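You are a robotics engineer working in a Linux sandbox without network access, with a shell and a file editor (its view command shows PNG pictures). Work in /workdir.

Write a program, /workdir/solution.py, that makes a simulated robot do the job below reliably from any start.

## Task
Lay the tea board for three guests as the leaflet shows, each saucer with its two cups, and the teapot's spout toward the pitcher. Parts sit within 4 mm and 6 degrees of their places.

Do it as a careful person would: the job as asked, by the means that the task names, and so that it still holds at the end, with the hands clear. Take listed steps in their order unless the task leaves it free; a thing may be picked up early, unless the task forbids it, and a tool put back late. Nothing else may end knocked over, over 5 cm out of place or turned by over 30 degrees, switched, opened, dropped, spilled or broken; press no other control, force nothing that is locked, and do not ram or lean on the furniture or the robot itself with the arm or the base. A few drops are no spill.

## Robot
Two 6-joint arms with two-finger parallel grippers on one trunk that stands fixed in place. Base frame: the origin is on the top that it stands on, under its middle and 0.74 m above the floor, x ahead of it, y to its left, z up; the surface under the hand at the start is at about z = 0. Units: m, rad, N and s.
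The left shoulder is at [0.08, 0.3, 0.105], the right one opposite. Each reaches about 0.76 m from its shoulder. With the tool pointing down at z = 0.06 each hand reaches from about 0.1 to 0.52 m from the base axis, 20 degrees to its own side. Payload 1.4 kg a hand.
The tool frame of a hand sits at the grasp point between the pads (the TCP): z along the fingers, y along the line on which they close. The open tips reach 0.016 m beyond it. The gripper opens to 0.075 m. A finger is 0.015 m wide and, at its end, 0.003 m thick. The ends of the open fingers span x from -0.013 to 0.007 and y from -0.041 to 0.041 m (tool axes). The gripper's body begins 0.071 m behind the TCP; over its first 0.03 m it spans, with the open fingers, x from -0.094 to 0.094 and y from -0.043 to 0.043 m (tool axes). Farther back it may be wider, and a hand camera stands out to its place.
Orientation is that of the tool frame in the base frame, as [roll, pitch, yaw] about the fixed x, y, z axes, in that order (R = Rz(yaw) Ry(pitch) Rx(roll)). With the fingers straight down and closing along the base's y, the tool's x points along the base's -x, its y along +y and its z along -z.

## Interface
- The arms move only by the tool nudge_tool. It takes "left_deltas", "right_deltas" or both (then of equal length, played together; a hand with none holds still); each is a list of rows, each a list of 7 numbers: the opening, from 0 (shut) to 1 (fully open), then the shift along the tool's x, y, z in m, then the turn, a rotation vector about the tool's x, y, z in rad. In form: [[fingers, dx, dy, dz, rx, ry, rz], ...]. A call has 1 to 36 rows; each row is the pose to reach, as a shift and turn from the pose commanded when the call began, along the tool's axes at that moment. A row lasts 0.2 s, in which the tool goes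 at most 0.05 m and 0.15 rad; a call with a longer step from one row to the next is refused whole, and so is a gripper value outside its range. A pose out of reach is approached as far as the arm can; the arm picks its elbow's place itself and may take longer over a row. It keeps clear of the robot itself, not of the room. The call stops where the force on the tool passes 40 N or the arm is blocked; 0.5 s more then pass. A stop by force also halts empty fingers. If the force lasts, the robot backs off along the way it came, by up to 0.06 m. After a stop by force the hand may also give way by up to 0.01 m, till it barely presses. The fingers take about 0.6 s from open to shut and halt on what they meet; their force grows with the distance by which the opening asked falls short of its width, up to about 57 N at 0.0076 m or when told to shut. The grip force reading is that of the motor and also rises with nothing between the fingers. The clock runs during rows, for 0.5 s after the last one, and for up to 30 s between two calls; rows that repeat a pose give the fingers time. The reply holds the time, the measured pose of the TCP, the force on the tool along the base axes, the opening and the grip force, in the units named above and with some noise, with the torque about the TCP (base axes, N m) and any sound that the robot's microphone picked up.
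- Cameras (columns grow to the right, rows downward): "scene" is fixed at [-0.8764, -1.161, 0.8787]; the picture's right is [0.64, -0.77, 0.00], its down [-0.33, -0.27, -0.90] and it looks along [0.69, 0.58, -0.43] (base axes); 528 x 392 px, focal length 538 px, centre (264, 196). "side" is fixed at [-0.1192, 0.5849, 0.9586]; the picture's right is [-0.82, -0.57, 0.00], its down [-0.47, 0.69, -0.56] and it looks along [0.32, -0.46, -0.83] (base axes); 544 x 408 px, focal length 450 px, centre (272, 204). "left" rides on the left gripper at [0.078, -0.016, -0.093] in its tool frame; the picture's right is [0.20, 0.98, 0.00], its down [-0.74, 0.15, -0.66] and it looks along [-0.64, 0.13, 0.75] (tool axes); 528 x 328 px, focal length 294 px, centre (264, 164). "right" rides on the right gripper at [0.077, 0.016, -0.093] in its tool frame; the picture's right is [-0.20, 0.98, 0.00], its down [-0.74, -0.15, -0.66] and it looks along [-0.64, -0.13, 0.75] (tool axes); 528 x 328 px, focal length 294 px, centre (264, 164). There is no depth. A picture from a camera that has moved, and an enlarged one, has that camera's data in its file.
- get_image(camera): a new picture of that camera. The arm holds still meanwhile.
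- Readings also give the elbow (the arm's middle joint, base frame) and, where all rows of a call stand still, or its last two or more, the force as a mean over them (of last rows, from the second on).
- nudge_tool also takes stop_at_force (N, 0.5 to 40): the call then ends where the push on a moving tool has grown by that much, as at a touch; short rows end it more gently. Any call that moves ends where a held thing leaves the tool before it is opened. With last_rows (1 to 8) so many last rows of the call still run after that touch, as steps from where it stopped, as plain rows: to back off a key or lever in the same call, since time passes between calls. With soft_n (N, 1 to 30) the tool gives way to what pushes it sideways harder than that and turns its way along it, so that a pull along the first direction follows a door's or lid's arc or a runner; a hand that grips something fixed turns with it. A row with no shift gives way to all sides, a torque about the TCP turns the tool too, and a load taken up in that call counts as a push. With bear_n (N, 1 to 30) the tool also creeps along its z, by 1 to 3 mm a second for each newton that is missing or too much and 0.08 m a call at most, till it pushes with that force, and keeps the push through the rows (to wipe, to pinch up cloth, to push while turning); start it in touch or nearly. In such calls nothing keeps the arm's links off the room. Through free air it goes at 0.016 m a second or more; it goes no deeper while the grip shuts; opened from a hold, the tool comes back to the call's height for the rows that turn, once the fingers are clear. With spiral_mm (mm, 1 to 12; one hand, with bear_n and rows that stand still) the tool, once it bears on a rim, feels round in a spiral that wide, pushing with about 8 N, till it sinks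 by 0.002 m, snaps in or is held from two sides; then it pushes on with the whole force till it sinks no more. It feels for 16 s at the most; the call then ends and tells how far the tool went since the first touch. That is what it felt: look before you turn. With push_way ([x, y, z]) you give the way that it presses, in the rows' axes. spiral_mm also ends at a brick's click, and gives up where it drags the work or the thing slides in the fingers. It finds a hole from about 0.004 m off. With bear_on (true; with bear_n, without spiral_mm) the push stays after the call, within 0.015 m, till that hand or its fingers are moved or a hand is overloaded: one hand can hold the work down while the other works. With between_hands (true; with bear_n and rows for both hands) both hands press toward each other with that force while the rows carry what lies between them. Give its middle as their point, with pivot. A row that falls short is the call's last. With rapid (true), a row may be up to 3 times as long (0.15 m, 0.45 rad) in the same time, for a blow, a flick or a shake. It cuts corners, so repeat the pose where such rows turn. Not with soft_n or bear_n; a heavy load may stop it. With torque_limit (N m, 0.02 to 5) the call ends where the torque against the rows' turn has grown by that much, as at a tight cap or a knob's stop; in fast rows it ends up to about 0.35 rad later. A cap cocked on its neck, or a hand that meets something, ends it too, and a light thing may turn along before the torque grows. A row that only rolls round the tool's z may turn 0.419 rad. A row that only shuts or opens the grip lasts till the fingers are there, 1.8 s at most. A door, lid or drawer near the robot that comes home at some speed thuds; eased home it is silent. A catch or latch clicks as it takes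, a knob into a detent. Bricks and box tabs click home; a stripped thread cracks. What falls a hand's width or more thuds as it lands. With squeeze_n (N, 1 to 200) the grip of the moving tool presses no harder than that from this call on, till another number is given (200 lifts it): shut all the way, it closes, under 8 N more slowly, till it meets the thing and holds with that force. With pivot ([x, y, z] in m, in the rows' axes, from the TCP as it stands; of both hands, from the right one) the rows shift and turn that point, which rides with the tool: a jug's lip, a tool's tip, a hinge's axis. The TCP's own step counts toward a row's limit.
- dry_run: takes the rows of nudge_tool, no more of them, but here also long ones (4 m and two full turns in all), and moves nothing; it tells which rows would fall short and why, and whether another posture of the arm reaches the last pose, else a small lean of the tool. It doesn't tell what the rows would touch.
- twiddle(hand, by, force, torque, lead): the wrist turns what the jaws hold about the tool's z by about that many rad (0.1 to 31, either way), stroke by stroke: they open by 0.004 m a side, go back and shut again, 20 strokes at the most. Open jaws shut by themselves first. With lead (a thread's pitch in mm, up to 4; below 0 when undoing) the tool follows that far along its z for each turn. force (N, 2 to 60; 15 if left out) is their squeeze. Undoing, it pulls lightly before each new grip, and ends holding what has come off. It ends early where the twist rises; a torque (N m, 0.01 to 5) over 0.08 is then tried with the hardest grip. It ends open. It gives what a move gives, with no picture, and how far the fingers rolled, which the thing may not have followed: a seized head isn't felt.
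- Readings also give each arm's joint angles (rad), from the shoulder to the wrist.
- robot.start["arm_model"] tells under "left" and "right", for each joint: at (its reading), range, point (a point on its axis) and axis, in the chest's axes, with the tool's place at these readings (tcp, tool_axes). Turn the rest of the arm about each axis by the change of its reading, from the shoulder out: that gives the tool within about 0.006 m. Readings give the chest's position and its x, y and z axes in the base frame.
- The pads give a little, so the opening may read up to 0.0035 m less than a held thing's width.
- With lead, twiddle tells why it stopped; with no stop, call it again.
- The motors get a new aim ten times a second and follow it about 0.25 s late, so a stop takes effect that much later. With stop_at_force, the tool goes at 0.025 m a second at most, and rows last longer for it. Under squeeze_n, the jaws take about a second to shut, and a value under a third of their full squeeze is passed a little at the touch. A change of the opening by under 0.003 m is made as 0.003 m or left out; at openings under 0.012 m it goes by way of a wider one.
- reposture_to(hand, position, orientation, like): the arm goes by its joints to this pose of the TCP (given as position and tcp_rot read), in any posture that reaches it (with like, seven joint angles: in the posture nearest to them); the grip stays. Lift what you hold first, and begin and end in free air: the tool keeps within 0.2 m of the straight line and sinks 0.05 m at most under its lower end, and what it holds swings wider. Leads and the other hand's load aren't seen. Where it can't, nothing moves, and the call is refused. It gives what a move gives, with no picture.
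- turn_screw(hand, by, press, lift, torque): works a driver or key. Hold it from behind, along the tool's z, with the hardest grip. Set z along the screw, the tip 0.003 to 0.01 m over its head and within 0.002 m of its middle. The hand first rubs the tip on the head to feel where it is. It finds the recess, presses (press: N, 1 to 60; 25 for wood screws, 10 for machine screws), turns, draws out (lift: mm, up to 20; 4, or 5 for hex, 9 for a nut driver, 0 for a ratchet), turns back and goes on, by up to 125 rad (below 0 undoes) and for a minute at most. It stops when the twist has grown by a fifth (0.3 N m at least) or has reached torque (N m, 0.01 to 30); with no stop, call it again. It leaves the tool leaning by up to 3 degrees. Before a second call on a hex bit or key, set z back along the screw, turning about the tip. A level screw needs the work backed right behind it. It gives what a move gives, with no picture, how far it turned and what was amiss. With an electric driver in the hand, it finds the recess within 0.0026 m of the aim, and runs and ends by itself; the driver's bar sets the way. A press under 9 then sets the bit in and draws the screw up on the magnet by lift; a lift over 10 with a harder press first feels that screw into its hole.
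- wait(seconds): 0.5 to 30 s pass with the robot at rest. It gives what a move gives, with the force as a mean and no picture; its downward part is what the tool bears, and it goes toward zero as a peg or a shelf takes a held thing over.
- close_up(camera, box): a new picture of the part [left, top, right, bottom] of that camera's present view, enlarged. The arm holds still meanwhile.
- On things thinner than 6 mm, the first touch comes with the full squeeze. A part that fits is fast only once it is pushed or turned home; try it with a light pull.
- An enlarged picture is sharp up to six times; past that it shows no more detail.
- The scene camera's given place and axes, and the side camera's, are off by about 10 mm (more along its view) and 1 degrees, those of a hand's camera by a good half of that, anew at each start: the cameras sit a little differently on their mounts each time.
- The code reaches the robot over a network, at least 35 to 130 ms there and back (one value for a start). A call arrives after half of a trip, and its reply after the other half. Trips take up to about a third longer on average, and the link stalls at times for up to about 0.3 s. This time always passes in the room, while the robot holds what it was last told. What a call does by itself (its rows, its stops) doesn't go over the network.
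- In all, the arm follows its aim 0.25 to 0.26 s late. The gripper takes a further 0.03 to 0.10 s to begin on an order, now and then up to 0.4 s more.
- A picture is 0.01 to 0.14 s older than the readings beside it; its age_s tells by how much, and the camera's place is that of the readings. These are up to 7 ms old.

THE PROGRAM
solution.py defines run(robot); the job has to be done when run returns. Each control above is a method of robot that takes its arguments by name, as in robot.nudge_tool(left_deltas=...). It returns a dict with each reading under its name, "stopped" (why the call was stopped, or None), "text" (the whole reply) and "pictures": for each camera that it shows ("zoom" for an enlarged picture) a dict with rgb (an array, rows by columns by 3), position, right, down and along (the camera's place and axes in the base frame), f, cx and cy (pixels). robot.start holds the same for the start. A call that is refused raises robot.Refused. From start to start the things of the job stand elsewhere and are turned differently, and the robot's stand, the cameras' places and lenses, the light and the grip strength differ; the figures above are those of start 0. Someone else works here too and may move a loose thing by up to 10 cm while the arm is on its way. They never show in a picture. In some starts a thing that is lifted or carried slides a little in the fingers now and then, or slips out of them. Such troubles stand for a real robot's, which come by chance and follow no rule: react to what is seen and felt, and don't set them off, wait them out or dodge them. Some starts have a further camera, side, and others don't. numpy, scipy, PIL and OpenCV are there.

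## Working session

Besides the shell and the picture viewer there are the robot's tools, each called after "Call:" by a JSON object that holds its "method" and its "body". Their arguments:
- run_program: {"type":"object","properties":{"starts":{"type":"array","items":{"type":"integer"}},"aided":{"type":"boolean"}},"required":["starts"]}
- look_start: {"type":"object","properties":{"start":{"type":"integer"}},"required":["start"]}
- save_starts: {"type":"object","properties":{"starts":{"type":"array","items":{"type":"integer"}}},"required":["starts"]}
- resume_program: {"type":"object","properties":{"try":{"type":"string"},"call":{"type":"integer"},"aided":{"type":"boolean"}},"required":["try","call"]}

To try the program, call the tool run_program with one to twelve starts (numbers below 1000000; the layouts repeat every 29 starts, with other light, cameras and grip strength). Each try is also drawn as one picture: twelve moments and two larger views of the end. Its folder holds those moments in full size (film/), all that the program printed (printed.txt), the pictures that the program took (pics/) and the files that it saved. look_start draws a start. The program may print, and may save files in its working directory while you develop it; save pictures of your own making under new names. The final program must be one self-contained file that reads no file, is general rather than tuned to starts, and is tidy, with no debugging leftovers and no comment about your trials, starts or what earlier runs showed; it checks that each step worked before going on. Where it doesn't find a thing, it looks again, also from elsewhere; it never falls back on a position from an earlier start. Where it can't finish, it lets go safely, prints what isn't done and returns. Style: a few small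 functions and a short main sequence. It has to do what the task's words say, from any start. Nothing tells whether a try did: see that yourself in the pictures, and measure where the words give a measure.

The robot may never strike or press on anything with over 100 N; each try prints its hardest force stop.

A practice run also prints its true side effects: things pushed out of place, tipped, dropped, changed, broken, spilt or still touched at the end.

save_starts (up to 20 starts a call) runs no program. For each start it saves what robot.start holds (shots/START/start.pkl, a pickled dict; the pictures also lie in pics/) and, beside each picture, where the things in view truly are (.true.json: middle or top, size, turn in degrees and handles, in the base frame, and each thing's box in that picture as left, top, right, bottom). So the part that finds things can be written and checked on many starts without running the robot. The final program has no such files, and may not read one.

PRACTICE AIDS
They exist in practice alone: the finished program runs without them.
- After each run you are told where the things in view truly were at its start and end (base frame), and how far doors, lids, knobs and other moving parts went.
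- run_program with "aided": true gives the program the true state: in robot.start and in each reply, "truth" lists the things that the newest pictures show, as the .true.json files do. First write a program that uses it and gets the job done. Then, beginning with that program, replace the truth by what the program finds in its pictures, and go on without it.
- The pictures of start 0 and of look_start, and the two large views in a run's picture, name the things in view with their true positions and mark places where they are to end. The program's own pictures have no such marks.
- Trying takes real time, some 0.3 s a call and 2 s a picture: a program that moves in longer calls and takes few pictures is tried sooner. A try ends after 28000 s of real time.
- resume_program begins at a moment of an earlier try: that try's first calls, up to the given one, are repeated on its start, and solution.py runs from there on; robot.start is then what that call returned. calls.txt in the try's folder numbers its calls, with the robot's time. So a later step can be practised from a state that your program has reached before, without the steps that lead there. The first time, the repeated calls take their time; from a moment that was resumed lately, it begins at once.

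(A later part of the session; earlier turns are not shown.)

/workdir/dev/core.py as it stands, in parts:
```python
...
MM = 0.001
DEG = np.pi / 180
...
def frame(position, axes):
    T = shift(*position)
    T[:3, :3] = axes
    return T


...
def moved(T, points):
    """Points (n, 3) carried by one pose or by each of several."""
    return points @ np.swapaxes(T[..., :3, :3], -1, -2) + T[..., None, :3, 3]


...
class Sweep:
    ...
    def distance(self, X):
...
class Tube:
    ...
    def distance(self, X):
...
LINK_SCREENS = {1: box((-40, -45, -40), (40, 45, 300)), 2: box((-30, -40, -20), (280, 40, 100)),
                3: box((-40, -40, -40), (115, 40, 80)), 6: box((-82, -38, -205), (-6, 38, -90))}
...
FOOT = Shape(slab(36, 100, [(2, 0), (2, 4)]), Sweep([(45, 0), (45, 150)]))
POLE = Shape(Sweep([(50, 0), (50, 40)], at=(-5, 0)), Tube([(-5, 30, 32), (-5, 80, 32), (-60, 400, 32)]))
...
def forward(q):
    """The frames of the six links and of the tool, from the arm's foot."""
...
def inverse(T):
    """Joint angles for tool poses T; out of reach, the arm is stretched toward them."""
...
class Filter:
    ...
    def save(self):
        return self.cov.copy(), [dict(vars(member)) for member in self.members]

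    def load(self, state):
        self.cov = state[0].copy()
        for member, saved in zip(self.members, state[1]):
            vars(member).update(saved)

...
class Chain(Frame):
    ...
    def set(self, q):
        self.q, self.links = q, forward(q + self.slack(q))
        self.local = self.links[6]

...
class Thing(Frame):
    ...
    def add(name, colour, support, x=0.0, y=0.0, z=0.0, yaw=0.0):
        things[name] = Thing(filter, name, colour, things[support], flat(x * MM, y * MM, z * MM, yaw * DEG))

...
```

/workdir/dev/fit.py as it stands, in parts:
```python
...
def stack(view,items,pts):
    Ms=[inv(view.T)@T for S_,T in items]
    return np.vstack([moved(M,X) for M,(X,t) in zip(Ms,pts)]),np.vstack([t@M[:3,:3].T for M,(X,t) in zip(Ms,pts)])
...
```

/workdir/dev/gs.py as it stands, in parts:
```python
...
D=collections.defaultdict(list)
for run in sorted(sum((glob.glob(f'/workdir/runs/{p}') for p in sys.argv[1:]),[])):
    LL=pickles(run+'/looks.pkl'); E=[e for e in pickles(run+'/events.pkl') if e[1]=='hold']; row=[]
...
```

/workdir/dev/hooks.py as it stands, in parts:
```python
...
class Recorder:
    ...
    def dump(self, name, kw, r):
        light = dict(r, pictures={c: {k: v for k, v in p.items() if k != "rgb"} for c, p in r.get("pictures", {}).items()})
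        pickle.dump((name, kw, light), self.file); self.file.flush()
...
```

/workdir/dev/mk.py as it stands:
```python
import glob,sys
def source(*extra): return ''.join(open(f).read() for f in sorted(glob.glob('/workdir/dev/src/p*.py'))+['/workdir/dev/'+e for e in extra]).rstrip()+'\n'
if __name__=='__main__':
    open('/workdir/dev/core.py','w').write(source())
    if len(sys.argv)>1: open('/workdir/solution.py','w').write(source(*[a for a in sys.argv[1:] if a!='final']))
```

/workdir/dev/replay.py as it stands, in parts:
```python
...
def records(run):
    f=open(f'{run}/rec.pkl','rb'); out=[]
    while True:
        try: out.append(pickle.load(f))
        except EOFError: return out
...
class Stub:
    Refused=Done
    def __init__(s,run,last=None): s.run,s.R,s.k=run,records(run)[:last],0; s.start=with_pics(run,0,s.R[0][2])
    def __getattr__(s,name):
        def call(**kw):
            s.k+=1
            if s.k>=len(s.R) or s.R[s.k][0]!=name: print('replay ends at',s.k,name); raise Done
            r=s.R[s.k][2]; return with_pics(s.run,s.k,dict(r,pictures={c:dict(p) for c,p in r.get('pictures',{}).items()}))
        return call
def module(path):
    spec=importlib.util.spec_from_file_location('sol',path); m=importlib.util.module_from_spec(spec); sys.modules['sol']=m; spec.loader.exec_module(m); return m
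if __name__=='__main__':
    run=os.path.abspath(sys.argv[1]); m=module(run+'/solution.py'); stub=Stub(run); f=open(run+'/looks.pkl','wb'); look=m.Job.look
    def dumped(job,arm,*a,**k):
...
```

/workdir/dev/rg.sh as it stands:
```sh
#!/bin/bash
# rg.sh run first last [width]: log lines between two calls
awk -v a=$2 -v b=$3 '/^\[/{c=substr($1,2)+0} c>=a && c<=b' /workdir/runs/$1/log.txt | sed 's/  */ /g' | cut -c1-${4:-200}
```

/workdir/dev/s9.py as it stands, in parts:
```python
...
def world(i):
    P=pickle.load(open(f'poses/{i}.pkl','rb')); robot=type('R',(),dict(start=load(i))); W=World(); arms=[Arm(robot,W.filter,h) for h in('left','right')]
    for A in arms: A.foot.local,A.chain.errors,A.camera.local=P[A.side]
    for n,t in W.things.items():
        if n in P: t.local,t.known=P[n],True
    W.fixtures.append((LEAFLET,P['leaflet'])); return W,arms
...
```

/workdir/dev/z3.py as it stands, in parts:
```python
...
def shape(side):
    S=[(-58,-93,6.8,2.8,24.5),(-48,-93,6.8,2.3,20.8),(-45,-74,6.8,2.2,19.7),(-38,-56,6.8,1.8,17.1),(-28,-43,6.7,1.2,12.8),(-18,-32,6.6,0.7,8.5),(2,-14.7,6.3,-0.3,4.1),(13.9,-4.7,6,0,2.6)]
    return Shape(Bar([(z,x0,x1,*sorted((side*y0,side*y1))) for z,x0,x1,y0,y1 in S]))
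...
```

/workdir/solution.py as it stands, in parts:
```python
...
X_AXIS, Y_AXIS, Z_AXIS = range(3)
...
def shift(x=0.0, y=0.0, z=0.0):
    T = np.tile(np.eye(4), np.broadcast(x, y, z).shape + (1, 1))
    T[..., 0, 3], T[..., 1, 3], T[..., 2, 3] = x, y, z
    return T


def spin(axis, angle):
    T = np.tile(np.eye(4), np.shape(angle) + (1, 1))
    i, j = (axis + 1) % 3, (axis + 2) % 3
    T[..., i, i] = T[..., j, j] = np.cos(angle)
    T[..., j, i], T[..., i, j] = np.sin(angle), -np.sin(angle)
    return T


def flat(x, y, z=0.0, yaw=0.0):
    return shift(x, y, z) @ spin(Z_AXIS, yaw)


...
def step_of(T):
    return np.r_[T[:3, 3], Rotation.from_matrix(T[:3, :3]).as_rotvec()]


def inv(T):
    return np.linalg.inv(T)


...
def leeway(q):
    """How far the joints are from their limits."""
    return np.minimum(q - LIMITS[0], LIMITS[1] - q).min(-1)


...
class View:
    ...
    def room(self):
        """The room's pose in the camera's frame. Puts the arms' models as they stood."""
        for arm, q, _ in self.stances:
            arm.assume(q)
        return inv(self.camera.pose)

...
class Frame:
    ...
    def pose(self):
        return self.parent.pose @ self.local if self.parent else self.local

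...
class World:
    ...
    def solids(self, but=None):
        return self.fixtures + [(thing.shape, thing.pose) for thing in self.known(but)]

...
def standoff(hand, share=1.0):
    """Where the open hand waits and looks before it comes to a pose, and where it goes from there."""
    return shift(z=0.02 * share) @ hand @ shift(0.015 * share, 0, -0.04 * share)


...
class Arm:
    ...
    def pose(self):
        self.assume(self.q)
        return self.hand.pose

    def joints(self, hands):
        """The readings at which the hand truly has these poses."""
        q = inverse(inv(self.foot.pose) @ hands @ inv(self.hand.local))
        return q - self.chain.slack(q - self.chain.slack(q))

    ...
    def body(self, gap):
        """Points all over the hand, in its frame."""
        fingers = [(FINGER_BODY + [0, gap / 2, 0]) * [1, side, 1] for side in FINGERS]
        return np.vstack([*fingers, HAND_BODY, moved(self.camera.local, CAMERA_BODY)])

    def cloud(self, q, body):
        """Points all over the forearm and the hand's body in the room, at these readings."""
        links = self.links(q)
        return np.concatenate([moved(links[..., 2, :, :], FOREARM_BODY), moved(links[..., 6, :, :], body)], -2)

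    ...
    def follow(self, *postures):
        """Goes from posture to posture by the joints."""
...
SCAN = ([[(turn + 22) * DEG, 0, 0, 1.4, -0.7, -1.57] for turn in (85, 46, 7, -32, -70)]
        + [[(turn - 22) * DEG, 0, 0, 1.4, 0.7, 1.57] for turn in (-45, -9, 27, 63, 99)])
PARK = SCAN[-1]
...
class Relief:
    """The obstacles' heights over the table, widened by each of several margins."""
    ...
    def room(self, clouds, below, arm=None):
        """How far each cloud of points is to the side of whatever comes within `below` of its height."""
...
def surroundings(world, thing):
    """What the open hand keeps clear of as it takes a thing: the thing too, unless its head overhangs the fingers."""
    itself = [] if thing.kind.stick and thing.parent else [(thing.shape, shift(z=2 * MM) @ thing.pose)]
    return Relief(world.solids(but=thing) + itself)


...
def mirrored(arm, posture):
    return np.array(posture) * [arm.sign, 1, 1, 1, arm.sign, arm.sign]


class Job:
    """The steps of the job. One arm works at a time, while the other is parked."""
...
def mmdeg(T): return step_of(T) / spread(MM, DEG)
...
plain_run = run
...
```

```bash
cd /workdir/dev; ./rg.sh 031_start5 187 212 230 | cut -c1-200; ./rg.sh 031_start21 428 466 150 | grep -v "^ see"
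```

```text
[188 292s] PLACED infuser [-0.4 -0.1 -0.1 0. -0.1 -0.2]
[188 292s] PLAN lid 1.2 left tilt 25 25 at [ 293.7 -175.3 -0.1] 
 see strainer:103=83 lid:132=90
[192 308s] TROUBLE the lid has to be taken in another way
[192 308s] PLAN lid 1.2 right tilt 45 45 at [ 293.9 -175.2 -0.1] 
 see board:394=75 lid:136=83
[196 322s] TROUBLE the lid has to be taken in another way
[196 322s] PLAN lid 1.3 left tilt 30 30 at [ 294.2 -175.4 -0.2] 
 see board:199=97 strainer:127=90 lid:129=91
[200 336s] TROUBLE the lid has to be taken in another way
[200 336s] PLAN lid 1.2 right tilt 45 45 at [ 294.3 -175.2 -0.2] 
 see board:418=75 strainer:147=77 lid:137=89
[204 351s] TROUBLE the lid has to be taken in another way
[204 351s] PLAN lid 1.5 left tilt 25 25 at [ 294.4 -175. -0.2] 
 see board:505=89 strainer:180=83 lid:132=90
 see board:423=86 strainer:192=86 lid:138=91
[212 370s] grasp [-0.2 0.2 -1.4 0.1 0. -0. ]
 see board:136/640/637=100/94/91 teapot:131/209/199=88/84/87 scoop:121/0/229=87/-/97 pan:0/32/52=-/99/99 grate:26/272/355=98/81/76 infuser:139/150/116=94/90/94 lid:119/115/86=94/87/94
 see board:175/670/710=97/94/91 teapot:159/209/192=91/86/86 scoop:97/0/237=90/-/97 pan:0/42/70=-/99/98 grate:27/329/404=92/82/89<W2.5:99/82/74[-0.2 0.9 0.3 0.4 0.2 0.4]> infuser:127/131/99=92/95/95 li
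[431 542s] PLACED green saucer [-0. 0.6 0.5 -0. -0. -0.2]
[431 542s] PLAN white saucer 2.6 left tilt -30 -30 at [597.2 543.5 0. ] 
[434 558s] TROUBLE the white saucer has to be taken in another way
[434 558s] PLAN white saucer 3.4 left tilt -30 -30 at [597.6 543.7 0.1] 
[436 560s] TROUBLE the white saucer has to be taken in another way
[436 560s] PLAN white saucer 6.4 left tilt -35 -35 at [601.5 542.6 0.1] 
[438 562s] TROUBLE the white saucer has to be taken in another way
[438 562s] PLAN none white saucer [np.float64(inf), np.float64(0.18875666681285247)] [595.1 542. 0.1]
[438 562s] DRAG white saucer 0.6675676351508636 [-28.2 -10.3]
[448 582s] grasp [-0.1 0.4 -0.2 0. -0. 0. ]
[453 588s] SEARCH white saucer
[455 593s] find white saucer 0.80 False False [581.7 534.2 0.8]
[455 593s] FOUND white saucer [582.1 534.5 7.1] 0 table truth ([0.589, 0.527, 0.008], 0)
[455 593s] PLAN white saucer 1.8 left tilt 40 40 at [582.1 534.5 0. ] 
[463 603s] grasp [-2.7 -1.1 -3.5 -0.1 0.5 -0.1]
[464 604s] TROUBLE the fingers can't get at the white saucer
[464 604s] PLAN white saucer 2.5 left tilt 35 35 at [580.9 536. 0.1] 
```

```bash
cd /workdir/dev; export OMP_NUM_THREADS=1 OPENBLAS_NUM_THREADS=1; cat > rp.py <<'E'
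"""rp.py run lastcall: replay with the run's own program up to a call; the job is then in `job`"""
from replay import *
def replay(name,last,patch=None):
    run='/workdir/runs/'+name; os.makedirs('/tmp/rp',exist_ok=True); os.chdir('/tmp/rp'); m=module(run+'/solution.py'); stub=Stub(run,last+1); jobs=[]; init=m.Job.__init__
    def keep(s,r): init(s,r); jobs.append(s)
    m.Job.__init__=keep; m.note=lambda *a:None; m.event=lambda *a:0; m.dump_look=lambda *a:0; m.Job.search=m.plain_search
    if patch: patch(m,stub)
    try: m.plain_run(stub)
    except Done: pass
    return m,jobs[0]
E
cat > dbg.py <<'E'
from rp import *
def patch(m,stub):
    plain=m.Job.approach
    def approach(s,arm,thing,pose,gap):
        before=thing.pose
        try: return plain(s,arm,thing,pose,gap)
        except m.Failed as f:
            h=thing.pose@pose; print(stub.k,f,'moved',m.mmdeg(m.inv(before)@thing.pose),'off',m.mmdeg(m.inv(arm.pose)@m.standoff(h)))
            ways=np.stack([h,m.standoff(h,.4),m.standoff(h),m.shift(z=thing.way_up)@h]); q=arm.joints(ways); print(' leeway',m.leeway(q)*100,'room',*[r.room(arm.cloud(q[:3],arm.body(gap)),.0005,arm)*1e3 for r in(m.surroundings(s.world,thing),m.Relief(s.world.solids(but=thing)))]); raise
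    m.Job.approach=approach
replay('031_start5',205,patch)
E
timeout 500 python dbg.py
```

```text
192 the lid has to be taken in another way moved [ 0.2  0.1 -0.   0.   0.   0. ] off [ 0.9 -2.7  1.3  0.2  0.2 -0.3]
 leeway [46.5 49.2 50.8 40.5] room [ 0. 20. 20.] [20. 20. 20.]
196 the lid has to be taken in another way moved [ 0.3 -0.2 -0.1  0.  -0.   0. ] off [ 0.2 -2.1  2.9  0.1 -0.4 -0.2]
 leeway [55.7 59.9 67.8 60.1] room [ 0. 20. 20.] [20. 20. 20.]
200 the lid has to be taken in another way moved [ 0.1  0.2  0.   0.   0.  -0. ] off [ 1.8  1.8  0.1 -0.1 -0.1  0.4]
 leeway [69.6 73.2 74.2 64.9] room [ 0. 20. 20.] [20. 20. 20.]
204 the lid has to be taken in another way moved [ 0.1  0.2 -0.  -0.  -0.  -0. ] off [-1.5 -0.5  5.1  0.1 -0.3  0.3]
 leeway [41.5 44.2 50.  46.3] room [ 0. 20. 20.] [20. 20. 20.]
replay ends at 206 nudge_tool
206 a move was refused:  moved [ 0.  0.  0. -0. -0.  0.] off [-342.9 -741.2 -215.7   10.7  -60.7    6.4]
 leeway [26.7 25.8 21.1 18.2] room [ 5. 20. 20.] [20. 20. 20.]
replay ends at 207 nudge_tool
207 a move was refused:  moved [ 0.  0.  0. -0. -0.  0.] off [-389.1  390.  -138.3   -1.5  -82.8   51.5]
 leeway [62.1 51.7 35.6 62.3] room [ 5. 10. 20.] [20. 20. 20.]
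replay ends at 208 nudge_tool
208 a move was refused:  moved [ 0.  0.  0. -0. -0.  0.] off [-412.5  312.4 -159.1   -4.2  -66.9  -95.6]
 leeway [47.3 39.8 29.  47.2] room [ 5. 20. 20.] [20. 20. 20.]
replay ends at 209 nudge_tool
209 a move was refused:  moved [ 0.  0.  0. -0. -0.  0.] off [-357.4 -743.1 -242.2  -84.5  -17.3  147.9]
 leeway [15.9 16.1 14.9 15.8] room [ 5. 20. 20.] [20. 20. 20.]
replay ends at 210 nudge_tool
210 a move was refused:  moved [ 0.  0.  0. -0. -0.  0.] off [-368.  -731.4 -246.3   45.5    1.9  -53.5]
 leeway [10.8 11.5 12.6 10.9] room [ 2.5 20.  20. ] [20. 20. 20.]
replay ends at 211 nudge_tool
211 a move was refused:  moved [ 0.  0.  0. -0. -0.  0.] off [-376.7 -703.  -213.8   17.   -73.1   86.1]
 leeway [107.8 111.9 112.8 104.6] room [ 5. 20. 20.] [20. 20. 20.]
replay ends at 212 nudge_tool
212 a move was refused:  moved [ 0.  0.  0. -0. -0.  0.] off [-384.4  334.1 -132.6   -7.1  -84.9  -31.1]
 leeway [35.7 37.7 42.6 40.6] room [ 2.5 20.  20. ] [20. 20. 20.]
replay ends at 213 nudge_tool
213 a move was refused:  moved [ 0.  0.  0. -0. -0.  0.] off [-340.7 -753.3 -204.7   11.1  -74.   -10.9]
 leeway [40.8 37.4 28.1 34.7] room [ 5. 20. 20.] [20. 20. 20.]
replay ends at 214 nudge_tool
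214 a move was refused:  moved [ 0.  0.  0. -0. -0.  0.] off [-355.4 -720.5 -223.     3.4  -56.2   53.2]
 leeway [28.  31.7 34.3 19.7] room [ 5. 20. 20.] [20. 20. 20.]
replay ends at 215 nudge_tool
215 a move was refused:  moved [ 0.  0.  0. -0. -0.  0.] off [-386.4 -710.2 -235.8    2.2  -53.   116.5]
 leeway [31.9 29.5 22.7 24.3] room [ 2.5 20.  20. ] [20. 20. 20.]
replay ends at 216 nudge_tool
216 a move was refused:  moved [ 0.  0.  0. -0. -0.  0.] off [-379.5  368.4 -132.7   -5.3  -84.    18.3]
 leeway [41.5 44.1 50.  46.2] room [ 5. 20. 20.] [20. 20. 20.]
replay ends at 217 nudge_tool
217 a move was refused:  moved [ 0.  0.  0. -0. -0.  0.] off [-406.2  312.4 -148.5   -8.3  -76.   -80.1]
 leeway [69.7 67.  47.8 69.7] room [ 5. 20. 20.] [20. 20. 20.]
replay ends at 218 nudge_tool
218 a move was refused:  moved [ 0.  0.  0. -0. -0.  0.] off [-346.4 -746.9 -228.9 -107.9  -14.6  129.8]
 leeway [20.  21.9 24.8 20. ] room [ 5. 20. 20.] [20. 20. 20.]
replay ends at 219 nudge_tool
219 a move was refused:  moved [ 0.  0.  0. -0. -0.  0.] off [-346.2 -731.6 -193.6   14.5  -86.1   20.5]
 leeway [92.7 91.1 88.6 92.7] room [ 5. 10. 20.] [20. 20. 20.]
replay ends at 220 nudge_tool
220 a move was refused:  moved [ 0.  0.  0. -0. -0.  0.] off [-398.4  372.6 -178.1  -32.5  -30.9   87.2]
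 leeway [27.  24.3 20.3 27. ] room [ 5. 20. 20.] [20. 20. 20.]
replay ends at 221 nudge_tool
221 a move was refused:  moved [ 0.  0.  0. -0. -0.  0.] off [-388.3  367.4 -168.8  -19.6  -40.7   43.7]
 leeway [62.6 53.  38.7 56.5] room [ 5. 20. 20.] [20. 20. 20.]
replay ends at 222 nudge_tool
222 a move was refused:  moved [ 0.  0.  0. -0. -0.  0.] off [-384.6  354.  -164.    -5.8  -45.4   -0.2]
 leeway [65.6 56.4 42.4 59.6] room [ 5. 20. 20.] [20. 20. 20.]
replay ends at 223 nudge_tool
223 a move was refused:  moved [ 0.  0.  0. -0. -0.  0.] off [-392.6  337.2 -168.7   13.4  -44.2  -58.8]
 leeway [63.7 54.2 39.9 57.6] room [ 5. 20. 20.] [20. 20. 20.]
replay ends at 224 nudge_tool
224 a move was refused:  moved [ 0.  0.  0. -0. -0.  0.] off [-402.   343.9 -181.    43.4  -27.3 -112.2]
 leeway [49.4 47.5 36.6 49.4] room [ 5. 20. 20.] [20. 20. 20.]
replay ends at 225 nudge_tool
225 a move was refused:  moved [ 0.  0.  0. -0. -0.  0.] off [-371.1 -704.9 -199.7   22.9  -85.3   69.7]
 leeway [117.6 111.7 104.  120. ] room [ 5.   7.5 20. ] [10. 15. 20.]
replay ends at 226 nudge_tool
226 a move was refused:  moved [ 0.  0.  0. -0. -0.  0.] off [-394.4  395.1 -148.9   -2.8  -73.6   66.7]
 leeway [30.7 22.4 10.5 30.8] room [ 2.5 20.  20. ] [20. 20. 20.]
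replay ends at 227 nudge_tool
227 a move was refused:  moved [ 0.  0.  0. -0. -0.  0.] off [-365.9 -735.3 -246.5   43.1   -2.5  -55.4]
 leeway [10.1 10.4 10.9 10.1] room [ 2.5 20.  20. ] [20. 20. 20.]
replay ends at 228 nudge_tool
228 a move was refused:  moved [ 0.  0.  0. -0. -0.  0.] off [-398.   342.6 -177.4   30.7  -32.3  -84.6]
 leeway [56.4 46.7 32.3 50.3] room [ 5. 20. 20.] [20. 20. 20.]
replay ends at 229 nudge_tool
229 a move was refused:  moved [ 0.  0.  0. -0. -0.  0.] off [-396.6  354.8 -180.3  -53.1  -12.6   92.6]
 leeway [22.7 22.1 21.1 22.7] room [ 5. 20. 20.] [20. 20. 20.]
replay ends at 230 nudge_tool
230 a move was refused:  moved [ 0.  0.  0. -0. -0.  0.] off [-395.5 -705.1 -227.6   17.8  -62.2  118.1]
 leeway [66.8 66.1 58.1 62.5] room [ 2.5 20.  20. ] [20. 20. 20.]
replay ends at 231 nudge_tool
231 a move was refused:  moved [ 0.  0.  0. -0. -0.  0.] off [-395.1  354.  -178.9  -19.5  -23.4   25.6]
 leeway [36.9 27.8 13.9 31.3] room [ 5. 20. 20.] [20. 20. 20.]
replay ends at 232 nudge_tool
232 a move was refused:  moved [ 0.  0.  0. -0. -0.  0.] off [-394.6  354.9 -179.    65.3  -16.6 -117.3]
 leeway [38.5 38.2 37.9 38.4] room [ 5. 20. 20.] [20. 20. 20.]
replay ends at 233 nudge_tool
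233 a move was refused:  moved [ 0.  0.  0. -0. -0.  0.] off [-342.9 -756.5 -191.7    9.9  -88.9  -12.7]
 leeway [53.5 52.5 50.1 53.5] room [ 5.   7.5 20. ] [20. 20. 20.]
Stopped: gave up: a move was refused: 
replay ends at 234 nudge_tool
Not in place: lid, pitcher, strainer, block, scoop, brush, green saucer, white saucer, blue saucer, green aroma cup, white aroma cup, blue aroma cup, green tasting cup, white tasting cup, blue tasting cup
```

```bash
cd /workdir/dev; export OMP_NUM_THREADS=1 OPENBLAS_NUM_THREADS=1; sed -i 's/    Refused=Done/    class Refused(Exception): pass/' replay.py; cat src/p3*; cat > rb.py <<'E'
from core import *; from replay import records; import glob,pickle
np.set_printoptions(precision=0,suppress=True,linewidth=200)
bad,good=[],[]
for run in sorted(glob.glob('/workdir/runs/0[23]*_start*')):
    try: R=records(run)
    except Exception: continue
    for k,(n,kw,r) in enumerate(R):
        if n!='nudge_tool' : continue
        for s,sg in(('left',1),('right',-1)):
            if s+'_deltas' not in kw: continue
            T=frame(r[s+'_position'],Rotation.from_euler('xyz',r[s+'_tcp_rot']).as_matrix()); rows=len(kw[s+'_deltas'])
            if "robot's body" in r['text']: bad.append((run[-11:],k,sg,T,r[s+'_finger_gap'],f"row {rows}:" in r['text'] or f"{rows} (" in r['text']))
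            else: good.append((run[-11:],k,sg,T,r[s+'_finger_gap']))
pickle.dump((bad,good),open('body.pkl','wb')); last=None; print(len(bad),len(good))
for run,k,sg,T,g,end in bad:
    if last is not None and np.abs(T-last).max()<.06 or not end: continue
    last=T; print(run,k,sg,T[:3,3]*1e3,'z',T[:3,2]*100,'x',T[:3,0]*100,'q',inverse(inv(shift(.06,.3*sg))@T)/DEG,round(g*1e3))
E
python rb.py
```

```text
# ---------------------------------------------------------------- kinematics

UPPER_ARM, FOREARM, WRIST = 0.264, (0.245, 0.06), 0.074
SHOULDER = (0.02, 0.105)
JOINTS = [(shift(z=SHOULDER[1]), Z_AXIS), (shift(SHOULDER[0]), Y_AXIS), (shift(z=UPPER_ARM), Y_AXIS),
          (shift(FOREARM[0], 0, FOREARM[1]), Y_AXIS), (shift(WRIST), Z_AXIS), (shift(), X_AXIS)]
TOOL = shift(0.1663, 0, -0.044) @ spin(Y_AXIS, np.pi / 2)
LIMITS = np.array([[-2.5, -1.5, -1.08, -1.53, -1.5, -2.05], [2.5, 2.05, 1.48, 1.53, 1.5, 2.05]])


def forward(q):
    """The frames of the six links and of the tool, from the arm's foot."""
    T, frames = np.eye(4), []
    for k, (offset, axis) in enumerate(JOINTS):
        T = T @ offset @ spin(axis, q[..., k])
        frames.append(T)
    return np.stack(frames + [T @ TOOL], -3)


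def inverse(T):
    """Joint angles for tool poses T; out of reach, the arm is stretched toward them."""
    T = T @ inv(TOOL)
    swing = np.arctan2(T[..., 1, 3], T[..., 0, 3])
    T = spin(Z_AXIS, -swing) @ T
    side = np.arcsin(np.clip(T[..., 1, 0], -1, 1))
    pitch = (np.arctan2(-T[..., 2, 0], T[..., 0, 0]) + np.pi / 2) % (2 * np.pi) - np.pi / 2
    roll = np.arctan2(-T[..., 1, 2], T[..., 1, 1])
    out = T[..., 0, 3] - SHOULDER[0] - WRIST * np.cos(pitch)
    up = T[..., 2, 3] - SHOULDER[1] + WRIST * np.sin(pitch)
    forearm = np.hypot(*FOREARM)
    cos_bend = (out ** 2 + up ** 2 - UPPER_ARM ** 2 - forearm ** 2) / (2 * UPPER_ARM * forearm)
    bend = np.arccos(np.clip(cos_bend, -1, 1))
    shoulder = np.arctan2(out, up) - np.arctan2(forearm * np.sin(bend), UPPER_ARM + forearm * np.cos(bend))
    elbow = bend - np.arctan2(*FOREARM)
    return np.stack([swing, shoulder, elbow, pitch - shoulder - elbow, side, roll], -1)


def leeway(q):
    """How far the joints are from their limits."""
    return np.minimum(q - LIMITS[0], LIMITS[1] - q).min(-1)


174 11039
/022_start2 481 1 [205. 313.  59.] z [ 27. -18. -95.] x [-83.  46. -32.] q [ 10. -35.  53.  58. -13.  37.] 63
/030_start0 273 -1 [ 212. -460.   88.] z [ 58. -46. -68.] x [-55.  39. -74.] q [-52. -48.  61.  30.  10. -11.] 45
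/030_start6 702 -1 [136. 246.  56.] z [-54.  40. -74.] x [-67.  31.  67.] q [ 67.  56. -35.  57.  41. 100.] 64
/030_start6 718 -1 [137. 251.  50.] z [-65.  46. -60.] x [ 57. -23. -79.] q [ 72.  54. -39.  54.  50. -72.] 64
031_start20 540 1 [133. 183.  50.] z [-20.  -3. -98.] x [ 92.  34. -20.] q [-62. -27.  51.  70. -11.  98.] 67
031_start20 581 1 [128. 174.  64.] z [ 45.  30. -84.] x [83. 21. 51.] q [-103.   -4.   46.   73.   22.   55.] 67
```

```bash
cd /workdir/dev; export OMP_NUM_THREADS=1 OPENBLAS_NUM_THREADS=1; cat > rb2.py <<'E'
from core import *; import pickle,s9
np.set_printoptions(precision=0,suppress=True,linewidth=200)
bad,good=pickle.load(open('body.pkl','rb')); W,arms=s9.world(0); A={1:arms[0],-1:arms[1]}
def dist(sg,T,g):
    base=shift(.06,.3*sg); q=inverse(inv(base)@T); L=base@forward(q); P=moved(T,A[sg].body(g)); out=[]
    for shape,pose in((POLE,np.eye(4)),(FOOT,base),(FOOT,shift(.06,-.3*sg)),(LINK_SCREENS[1],L[1])):
        d=shape.distance(moved(inv(pose),P)); out.append((round(d.min()*1e3),*np.round(A[sg].body(g)[d.argmin()]*1e3).astype(int).tolist()))
    return out,q
seen=[]
for run,k,sg,T,g,end in bad:
    if any(s==sg and np.abs((T-S)*[1,1,1,8]).max()<.2 for s,S in seen) : continue
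    seen.append((sg,T)); d,q=dist(sg,T,g); j=np.argmin([x[0] for x in d]); print(run[-9:],k,sg,T[:3,3]*1e3,'z',T[:3,2]*100,'x',T[:3,0]*100,'q',q/DEG,[x[0] for x in d],d[j][1:])
E
python rb2.py
```

```text
22_start2 339 1 [ 96. 419.  77.] z [ 14.   1. -99.] x [-98. -12. -14.] q [ 66. -33.  48.  71.  -7.  58.] [335, 21, 575, 7] (7, -43, -19)
22_start2 481 1 [205. 313.  59.] z [ 27. -18. -95.] x [-83.  46. -32.] q [ 10. -35.  53.  58. -13.  37.] [281, 5, 477, -12] (79, -31, -87)
22_start2 487 1 [178. 321. 105.] z [ 24. -11. -96.] x [-93.  25. -26.] q [ 13. -38.  44.  72.  -9.  27.] [285, 17, 501, -8] (96, -35, -107)
30_start0 273 -1 [ 212. -460.   88.] z [ 58. -46. -68.] x [-55.  39. -74.] q [-52. -48.  61.  30.  10. -11.] [318, 10, 550, 1] (88, 34, -115)
start1029 298 -1 [-18. -28. 288.] z [  1.  50. -87.] x [-82. -49. -29.] q [102. -10. -11.  82.  -6.  65.] [-29, 225, 296, 158] (6, 37, 8)
start1029 331 -1 [-119.  130.  258.] z [  2.  51. -86.] x [-82. -49. -30.] q [112.  31. -53.  84. -12.  74.] [1, 363, 213, 155] (-26, -35, -187)
start1029 336 1 [-109. -125.  265.] z [  6. -51. -86.] x [-82.  47. -33.] q [-112.   31.  -55.   86.   14.  -74.] [-1, 359, 214, 153] (-26, 35, -168)
start1029 397 1 [ -76. -159.  217.] z [ 30. -48. -82.] x [-75.  41. -52.] q [-111.   37.  -55.   85.   27.  -73.] [24, 368, 152, 154] (-44, 35, -205)
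start1032 150 -1 [ 148. -274.   91.] z [-34.  28. -90.] x [-92.   7.  38.] q [ -7. -10.  41.  82.  14.  -3.] [233, 26, 446, -19] (110, 10, -101)
30_start6 693 -1 [140. 243.  69.] z [-45.  54. -72.] x [ 56. -46. -69.] q [ 75.  44. -28.  44.  35. -54.] [178, 344, 27, 193] (-94, 34, -47)
30_start6 701 -1 [136. 247.  56.] z [-54.  40. -74.] x [-67.  31.  67.] q [ 67.  56. -36.  57.  41. 100.] [185, 363, 36, 179] (6, 32, 16)
30_start6 709 -1 [133. 232.  75.] z [-20.  80. -56.] x [ 20. -53. -83.] q [ 77.  27.   8.   2.  22. -20.] [118, 285, 27, 233] (-5, 34, 16)
30_start6 718 -1 [137. 251.  50.] z [-65.  46. -60.] x [ 57. -23. -79.] q [ 72.  54. -39.  54.  50. -72.] [187, 382, 30, 185] (-94, -34, -47)
1_start18 50 1 [  36. -146.   68.] z [-22. -18. -96.] x [ 84.  47. -28.] q [-93.  35. -19.  63. -12.  56.] [54, 289, 43, 170] (-72, 62, -56)
1_start19 160 1 [  78. -153.   70.] z [-31. -23. -92.] x [-83. -41.  38.] q [ -75.   31.   -5.   56.  -21. -104.] [85, 268, 54, 194] (-5, -37, 16)
1_start20 420 1 [ 64. 157.  72.] z [ 29.  23. -93.] x [-89. -29. -35.] q [ -92.  -18.   42.   81.   17. -113.] [46, 42, 310, 29] (-84, 54, -46)
1_start20 427 1 [ 86. 172. 101.] z [ 28.  23. -93.] x [62. 70. 36.] q [-104.   -9.   35.   81.   13.   26.] [29, 51, 281, 13] (96, -35, -107)
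1_start20 432 1 [ 94. 166.  73.] z [-16.   8. -98.] x [-93. -35.  12.] q [-53. -20.  45.  74.  -4. -72.] [74, 42, 328, 18] (6, 39, -3)
1_start20 448 1 [ 92. 163. 114.] z [ 28.  27. -92.] x [89. 28. 36.] q [-106.   -9.   33.   86.   12.   53.] [23, 55, 295, 27] (-80, 35, -205)
1_start20 472 -1 [ 51. 159.  74.] z [ 14.  12. -98.] x [-93. -33. -17.] q [ 89.  41. -30.  72.  -8.  69.] [63, 320, 31, 161] (-66, 58, -56)
1_start20 506 -1 [ 73. 166.  76.] z [  5.   9. -99.] x [93. 35.  8.] q [  95.   37.  -22.   71.   -3. -106.] [43, 300, 38, 166] (7, -58, -56)
1_start20 517 1 [125. 177.  63.] z [-47.  -4. -88.] x [ 82.  35. -45.] q [-51. -17.  44.  80. -23. 112.] [107, 44, 325, 26] (-21, -39, -4)
1_start20 540 1 [133. 183.  50.] z [-20.  -3. -98.] x [ 92.  34. -20.] q [-62. -27.  51.  70. -11.  98.] [99, 35, 320, 13] (-45, -48, -31)
1_start20 562 1 [ 97. 170.  72.] z [ 42.  31. -85.] x [-84. -22. -50.] q [ -89.  -15.   42.   83.   25. -111.] [52, 43, 306, 22] (-11, 37, 8)
1_start20 581 1 [128. 174.  64.] z [ 45.  30. -84.] x [83. 21. 51.] q [-103.   -4.   46.   73.   22.   55.] [30, 48, 286, 21] (7, -57, -52)
1_start20 606 1 [122. 175.  48.] z [-48.  -7. -88.] x [-81. -35.  47.] q [-29.  -1.  45.  69. -17. -47.] [137, 34, 341, 26] (6, 41, -9)
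```

```bash
cd /workdir/dev; export OMP_NUM_THREADS=1 OPENBLAS_NUM_THREADS=1; cat > rb3.py <<'E'
from core import *; import pickle,s9
from PIL import Image
np.set_printoptions(precision=0,suppress=True,linewidth=200)
bad,good=pickle.load(open('body.pkl','rb')); W,arms=s9.world(0); A={1:arms[0],-1:arms[1]}
S=3; im=np.full((2*130*S+10,400*S,3),255,'u1')
def px(x,y,k): return int(y*1e3*S),int((200-x*1e3)*S*130/230)+k*(130*S+10)
im=np.full((1000,1300,3),255,'u1')
def px(p): return int(p[1]*1e3*2.6),int(700-p[0]*1e3*2.6)
for shape,pose in((POLE,np.eye(4)),(FOOT,shift(.06,.3))):
    for c in shape.clouds: cv2.polylines(im,[cv2.convexHull(np.array([px(p) for p in moved(pose,c)]))],True,(0,0,0),1)
for L,col,r in((good,(0,160,0),2),(bad,(255,0,0),3)):
    for run,k,sg,T,g,*_ in L:
        if T[0,3]>.26 or T[2,3]>.12: continue
        for side in(-1,1):
            p=(T@[0,side*g/2,.016,1])[:3]; p[1]=abs(p[1])
            if p[2]<.075: cv2.circle(im,px(p),r,col,-1 if p[2]<.04 else 1)
Image.fromarray(im).save('a.png')
rows=[]
for run,k,sg,T,g in good:
    if T[0,3]>.24 or T[2,3]>.14: continue
    P=moved(T,A[sg].body(g)); d=min(FOOT.distance(moved(shift(-.06,y),P)).min() for y in(-.3,.3)); rows.append((d*1e3,run,k,sg,T[:3,3]*1e3,POLE.distance(P).min()*1e3))
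last=set()
for d,run,k,sg,p,pd in sorted(rows,key=lambda r:r[0]):
    if d<48 and (run,k//12) not in last: last.add((run,k//12)); print(round(d),run[-9:],k,sg,p,round(pd))
E
python rb3.py
```

```text
1 start1032 156 -1 [ 178. -245.   38.] 199
6 1_start18 88 -1 [ 221. -243.   58.] 232
6 22_start2 563 1 [209. 315.  54.] 283
6 22_start2 513 1 [193. 320.  86.] 289
7 22_start1 41 -1 [ 199. -378.   92.] 269
7 22_start2 547 1 [209. 315.  56.] 283
7 22_start2 491 1 [208. 314.  54.] 282
7 22_start2 523 1 [208. 315.  56.] 283
7 22_start2 577 1 [194. 320.  87.] 290
8 22_start2 499 1 [210. 315.  52.] 283
8 22_start2 529 1 [194. 321.  88.] 291
8 start1030 534 -1 [164. 241.  37.] 131
8 start1032 154 -1 [ 175. -245.   62.] 203
9 30_start8 393 1 [ 44. 122.  84.] 36
10 22_start2 479 1 [193. 325.  86.] 293
10 22_start2 569 1 [194. 324.  87.] 293
11 6_start11 70 1 [ 162. -241.   31.] 114
16 21_start1 43 -1 [ 210. -392.   58.] 286
17 22_start2 319 1 [174. 185.  42.] 143
17 start1028 140 1 [ 116. -177.   62.] 99
18 1_start20 607 1 [121. 175.  31.] 137
18 1_start19 169 1 [  75. -156.   62.] 79
19 start1031 666 1 [160. 142.  84.] 122
20 1_start11 183 1 [ 162. -225.   31.] 104
20 22_start2 351 1 [117. 424.  22.] 338
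20 29_start4 50 -1 [ 172. -182.   38.] 122
21 22_start2 337 1 [ 94. 419.  79.] 335
22 29_start4 97 -1 [ 205. -271.   87.] 256
25 29_start4 47 -1 [ 173. -188.   63.] 127
25 30_start8 249 -1 [ 147. -456.   74.] 316
26 26_start3 222 1 [180. 260.  53.] 223
27 0_start10 431 1 [150. 417.  28.] 354
27 28_start3 260 1 [181. 260.  54.] 224
27 31_start9 49 1 [127. 151.  35.] 94
27 0_start10 432 1 [151. 418.  28.] 355
27 30_start8 252 -1 [ 148. -469.   51.] 321
27 30_start8 399 1 [ 37. 102.  40.] 9
28 31_start4 439 1 [148. 439.  50.] 341
28 start1031 332 -1 [ 178. -362.   50.] 325
28 29_start9 283 1 [199. 307.  79.] 290
28 30_start0 276 -1 [ 224. -475.   59.] 330
29 30_start6 720 -1 [138. 252.  52.] 197
29 20_start0 198 -1 [118. 210.  38.] 24
30 31_start2 562 1 [176. 182.  23.] 144
30 30_start6 717 -1 [137. 251.  50.] 187
31 30_start6 707 -1 [134. 228.  78.] 116
31 start1031 731 1 [163. 104.  81.] 129
31 start1031 732 1 [162. 104.  80.] 119
32 start1029 324 1 [  1. 143. 139.] 62
32 1_start20 537 1 [146. 191.  76.] 116
32 31_start5 780 1 [152. 375.  37.] 323
32 22_start2 141 -1 [ 212. -414.   37.] 366
33 31_start4 444 1 [156. 444.  37.] 344
33 31_start5 779 1 [152. 374.  37.] 323
33 30_start6 691 -1 [142. 240.  73.] 177
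33 1_start19 167 1 [  80. -148.   87.] 76
33 30_start0 51 1 [ 109. -139.   46.] 26
33 1_start20 470 -1 [ 45. 155.  86.] 60
34 start1029 582 -1 [ 92. 156.  95.] 28
35 21_start2 155 -1 [ 214. -414.   40.] 366
35 start1032 49 -1 [ 100. -469.   36.] 378
35 1_start18 60 1 [  29. -144.   47.] 44
36 start1029 478 -1 [ 93. 156.  99.] 31
36 0_start12 441 -1 [134. -84.  31.] 83
36 26_start5 56 1 [90. 88. 91.] 15
36 1_start19 430 1 [236. 343.  46.] 319
36 1_start20 526 -1 [ 41. 153.  86.] 57
36 start1030 368 1 [94. 83. 75.] 38
37 31_start4 51 1 [ 180. -173.   42.] 149
37 28_start3 49 1 [109. 137.  44.] 89
38 29_start9 48 1 [128. 157.  60.] 89
39 31_start7 598 -1 [181. 239.  56.] 131
39 1_start20 504 -1 [ 76. 165.  93.] 44
39 1_start11 552 1 [201. 282. 125.] 267
40 28_start3 589 1 [162. 405.  39.] 350
40 31_start9 47 1 [126. 148.  61.] 93
40 6_start11 45 -1 [ 157. -443.   38.] 371
40 start1030 710 1 [171. 163.  80.] 165
40 1_start11 152 -1 [ 163. -436.   41.] 309
41 29_start9 47 1 [125. 147.  96.] 86
41 31_start2 721 1 [140. 427.  23.] 364
41 31_start2 795 -1 [150. 160.  43.] 29
41 start1029 82 -1 [ 154. -163.   27.] 124
41 start1030 625 1 [194. 272. 131.] 236
42 start1031 672 1 [167. 116.  42.] 120
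42 1_start18 48 1 [  38. -145.   72.] 55
43 1_start20 569 1 [ 76. 158.  90.] 68
43 0_start12 82 -1 [  -2. -461.   29.] 355
43 1_start20 891 1 [218. 444.  85.] 342
43 20_start0 191 -1 [118. 208.  50.] 22
43 start1029 351 -1 [ 32. 143.  72.] 46
43 29_start4 259 1 [156. 164. 103.] 170
43 1_start20 560 1 [ 97. 170.  72.] 52
44 1_start20 546 1 [155. 188. 105.] 125
44 start1029 292 1 [ 153. -156.   82.] 126
45 1_start11 478 -1 [ 202. -301.  133.] 279
45 1_start20 494 1 [106. 168.  83.] 68
45 22_start2 144 -1 [ 213. -413.   52.] 366
45 1_start20 419 1 [ 61. 154.  78.] 45
46 1_start20 431 1 [ 94. 162.  86.] 72
46 start1029 523 1 [ 156. -156.   84.] 131
46 0_start12 84 -1 [  -3. -462.   42.] 357
46 1_start20 460 1 [113. 168.  87.] 90
48 1_start20 439 1 [ 61. 154.  82.] 41
48 0_start12 415 -1 [160. 150.  31.] 59
48 30_start6 565 1 [225. 221.  72.] 196
```

View /workdir/dev/a.png

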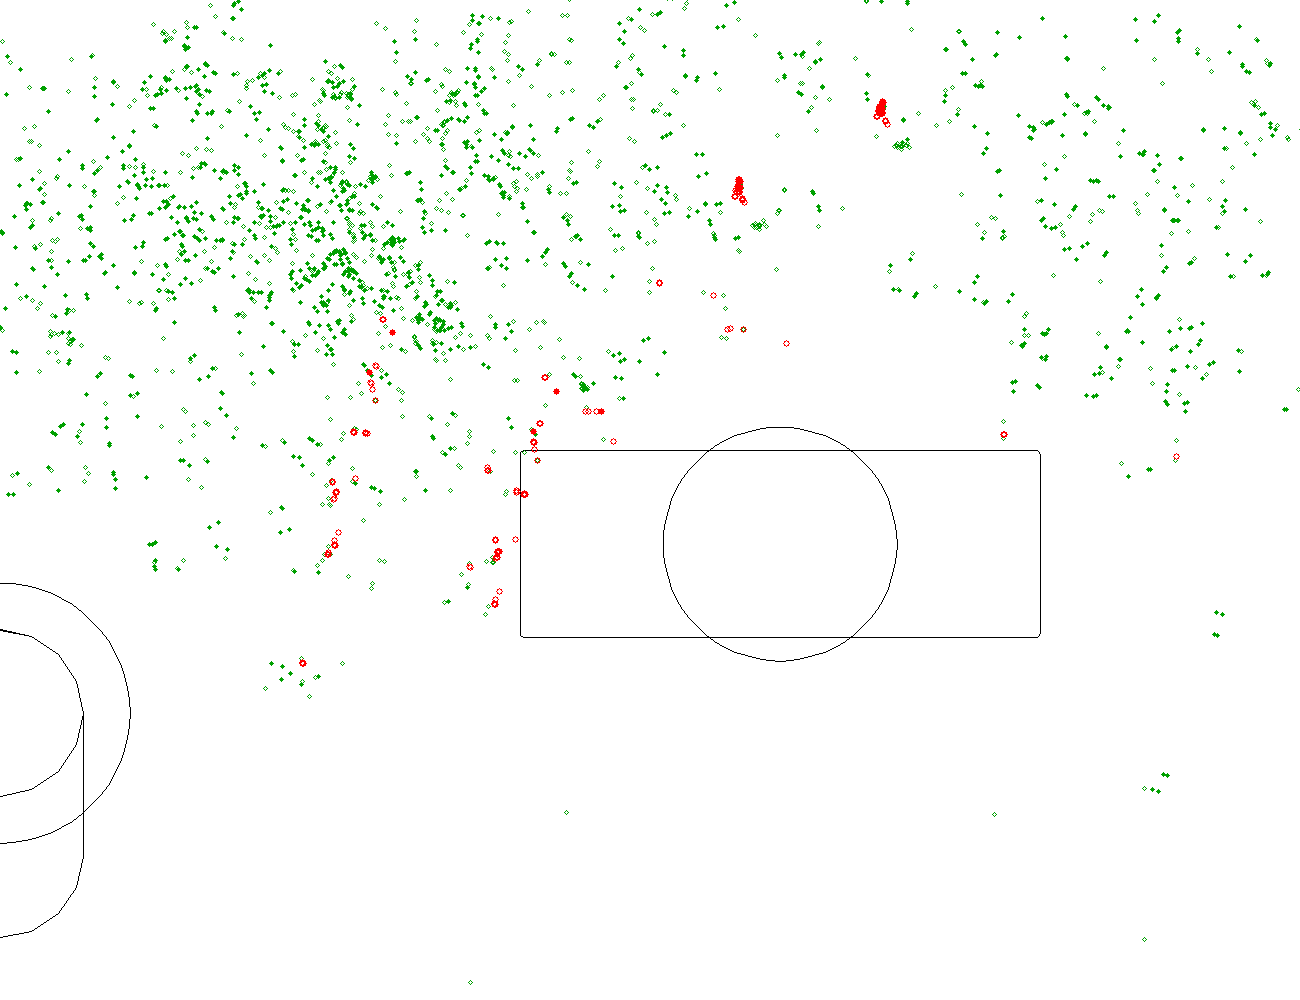

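```bash
cd /workdir/dev; export OMP_NUM_THREADS=1 OPENBLAS_NUM_THREADS=1; grep "PLAN white saucer" ../runs/031_start20/log.txt | awk '{printf "%s%s/%s%s ",$6,substr($7,1,1),$9,($0~/spot/?">":"")}'; echo; cat > rb4.py <<'E'
from core import *; import pickle
from scipy.optimize import minimize
np.set_printoptions(precision=0,suppress=True,linewidth=200)
bad,good=pickle.load(open('body.pkl','rb'))
def prep(L,thin):
    out=[];seen=[]
    for run,k,sg,T,g,*_ in L:
        if T[0,3]>.3 or T[2,3]>.2: continue
        M=np.diag([1,sg,1,1.]); T=M@T@M; key=tuple(np.round(T[:3]*[8,8,8,thin]).ravel())
        if key in seen: continue
        seen.append(key); out.append((T,f"{run[-9:]}:{k}"))
    return np.array([o[0] for o in out]),[o[1] for o in out]
B,nb=prep(bad,100); G,ng=prep(good,100); print(len(B),len(G))
def gaps(p,T):
    # hand: capsule across the palm, capsule along the body, camera; against vertical capsules at both shoulders
    x1,y1,z1,x2,z2,r2,x3,z3,r3,R,Ro,top=p
    P=moved(T,np.array([[x1,y1,z1],[x1,-y1,z1],[x2,y1,z2],[x2,-y1,z2],[x3,-16,z3]])*MM)/MM; r=np.array([0,0,r2,r2,r3]); out=[]
    for y,RR in((300,R),(-300,Ro)):
        d=P-[60,y,0]; d[...,2]=np.maximum(d[...,2]-top,0); out.append(np.linalg.norm(d,axis=-1)-r-RR)
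    return np.concatenate(out,-1)
def loss(p): return np.sum(np.log1p((gaps(p,B).min(-1)/4)**2))+2*np.sum(np.log1p((np.minimum(gaps(p,G).min(-1),0)/4)**2))
rng=np.random.default_rng(0); res=[]
for i in range(12):
    r=minimize(loss,np.array([-60,30,-70,0,-70,0,85,-105,-30,110,100,130.])+rng.normal(size=12)*12,method='Powell',options=dict(maxfev=6000,xtol=.3,ftol=1e-3)); res.append((r.fun,r.x))
for f,p in sorted(res,key=lambda r:r[0])[:3]: print(round(f),p)
p=min(res,key=lambda r:r[0])[1]; b=gaps(p,B); g=gaps(p,G)
print('bad',*[f"{n}={x.min():.0f}/{x.argmin()}" for n,x in zip(nb,b) if abs(x.min())>6]); print('good',*[f"{n}={x.min():.0f}/{x.argmin()}" for n,x in zip(ng,g) if x.min()<-5])
E
python rb4.py
```

```text
2.7l/20 3.3l/-20 3.1l/-5 3.5l/15 4.1l/-20 4.3l/-5 4.4r/10> 4.6l/20 4.9l/-20 4.7l/5 4.8r/-5> 4.4l/25> 4.9r/15> 5.2l/10> 5.1r/20> 5.3l/30 5.3l/-10 5.3l/-30 5.3r/-15> 5.5l/-25> 1.2l/0 
35 1858
42 [  28.   41.   -5.  -15.  -28.   20.   96. -108.   -5.   80.   82.   99.]
48 [ -57.   45.  -67.   -7.  -11.    0.   89. -122.  -23.   94.   93.  142.]
49 [ -16.   38.  -21.  -11.  -26.    6.   96. -110.  -23.   97.   99.  105.]
bad start1032:150=-21/0 30_start6:693=7/8 30_start6:718=8/7 1_start18:50=15/7 1_start19:160=19/6 1_start20:420=7/2 1_start20:441=8/2 1_start20:448=19/3 1_start20:551=8/8 1_start20:606=9/2
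good 22_start2:337=-5/3 6_start11:69=-10/8 start1032:148=-10/2
```

```bash
cd /workdir/dev; cat > probe_body.py <<'E'


def note(*a): pass
def run(robot):
    import os, time, pickle
    start = int(os.getcwd().rpartition("start")[2]); rng = np.random.default_rng(start); t0 = time.time()
    job = Job(robot); A, B = job.arms if start % 2 == 0 else job.arms[::-1]
    for arm in job.arms:
        arm.opening = 1.0; arm.follow(mirrored(arm, SCAN[2]))
    B.follow(mirrored(B, PARK)); home = mirrored(A, [-0.3, -0.2, -0.2, 1.4, 0, 0]); A.follow(home); out = []
    while time.time() - t0 < 330:
        T = flat(rng.uniform(-.05, .28), A.sign * rng.uniform(-.45, .55), rng.uniform(.015, .11), rng.uniform(0, 6.3)) @ spin(Y_AXIS, np.pi - rng.uniform(-45, 70) * DEG)
        q = inverse(inv(A.base) @ T); gap = rng.choice([0, .03, .05, .066, .075])
        if leeway(q) < .04 or A.sign * q[0] < -2.0: continue
        P = moved(T, A.body(gap)); d = min(s.distance(moved(inv(p), P)).min() for s, p in job.world.fixtures)
        if not -0.0 < d < .075 or P[:, 2].min() < 0: continue
        high = np.array([q[0], -0.2, -0.3, 1.0, 0, q[5]])
        Q = np.vstack([np.linspace(A.q, high, 5)[1:], np.linspace(high, q, 6)[1:]])
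        rows = [[gap / .075, *step_of(inv(A.reading) @ pose)] for pose in A.base @ forward(Q)[:, 6]]
        try: text = robot.dry_run(**{A.side + "_deltas": rows})["text"]
        except robot.Refused as e: text = "REFUSED " + str(e)
        out.append((A.sign, T, gap, text))
        if len(out) % 50 == 0: pickle.dump(out, open("body.pkl", "wb"))
    pickle.dump(out, open("body.pkl", "wb")); print(len(out))
E
python mk.py probe_body.py; tail -30 ../solution.py | head -8
```

```text
            job.inspect()
            if all(part.placed for part in job.parts):
                break
    except Failed as trouble:
        print("Stopped:", trouble)
    job.finish()
```

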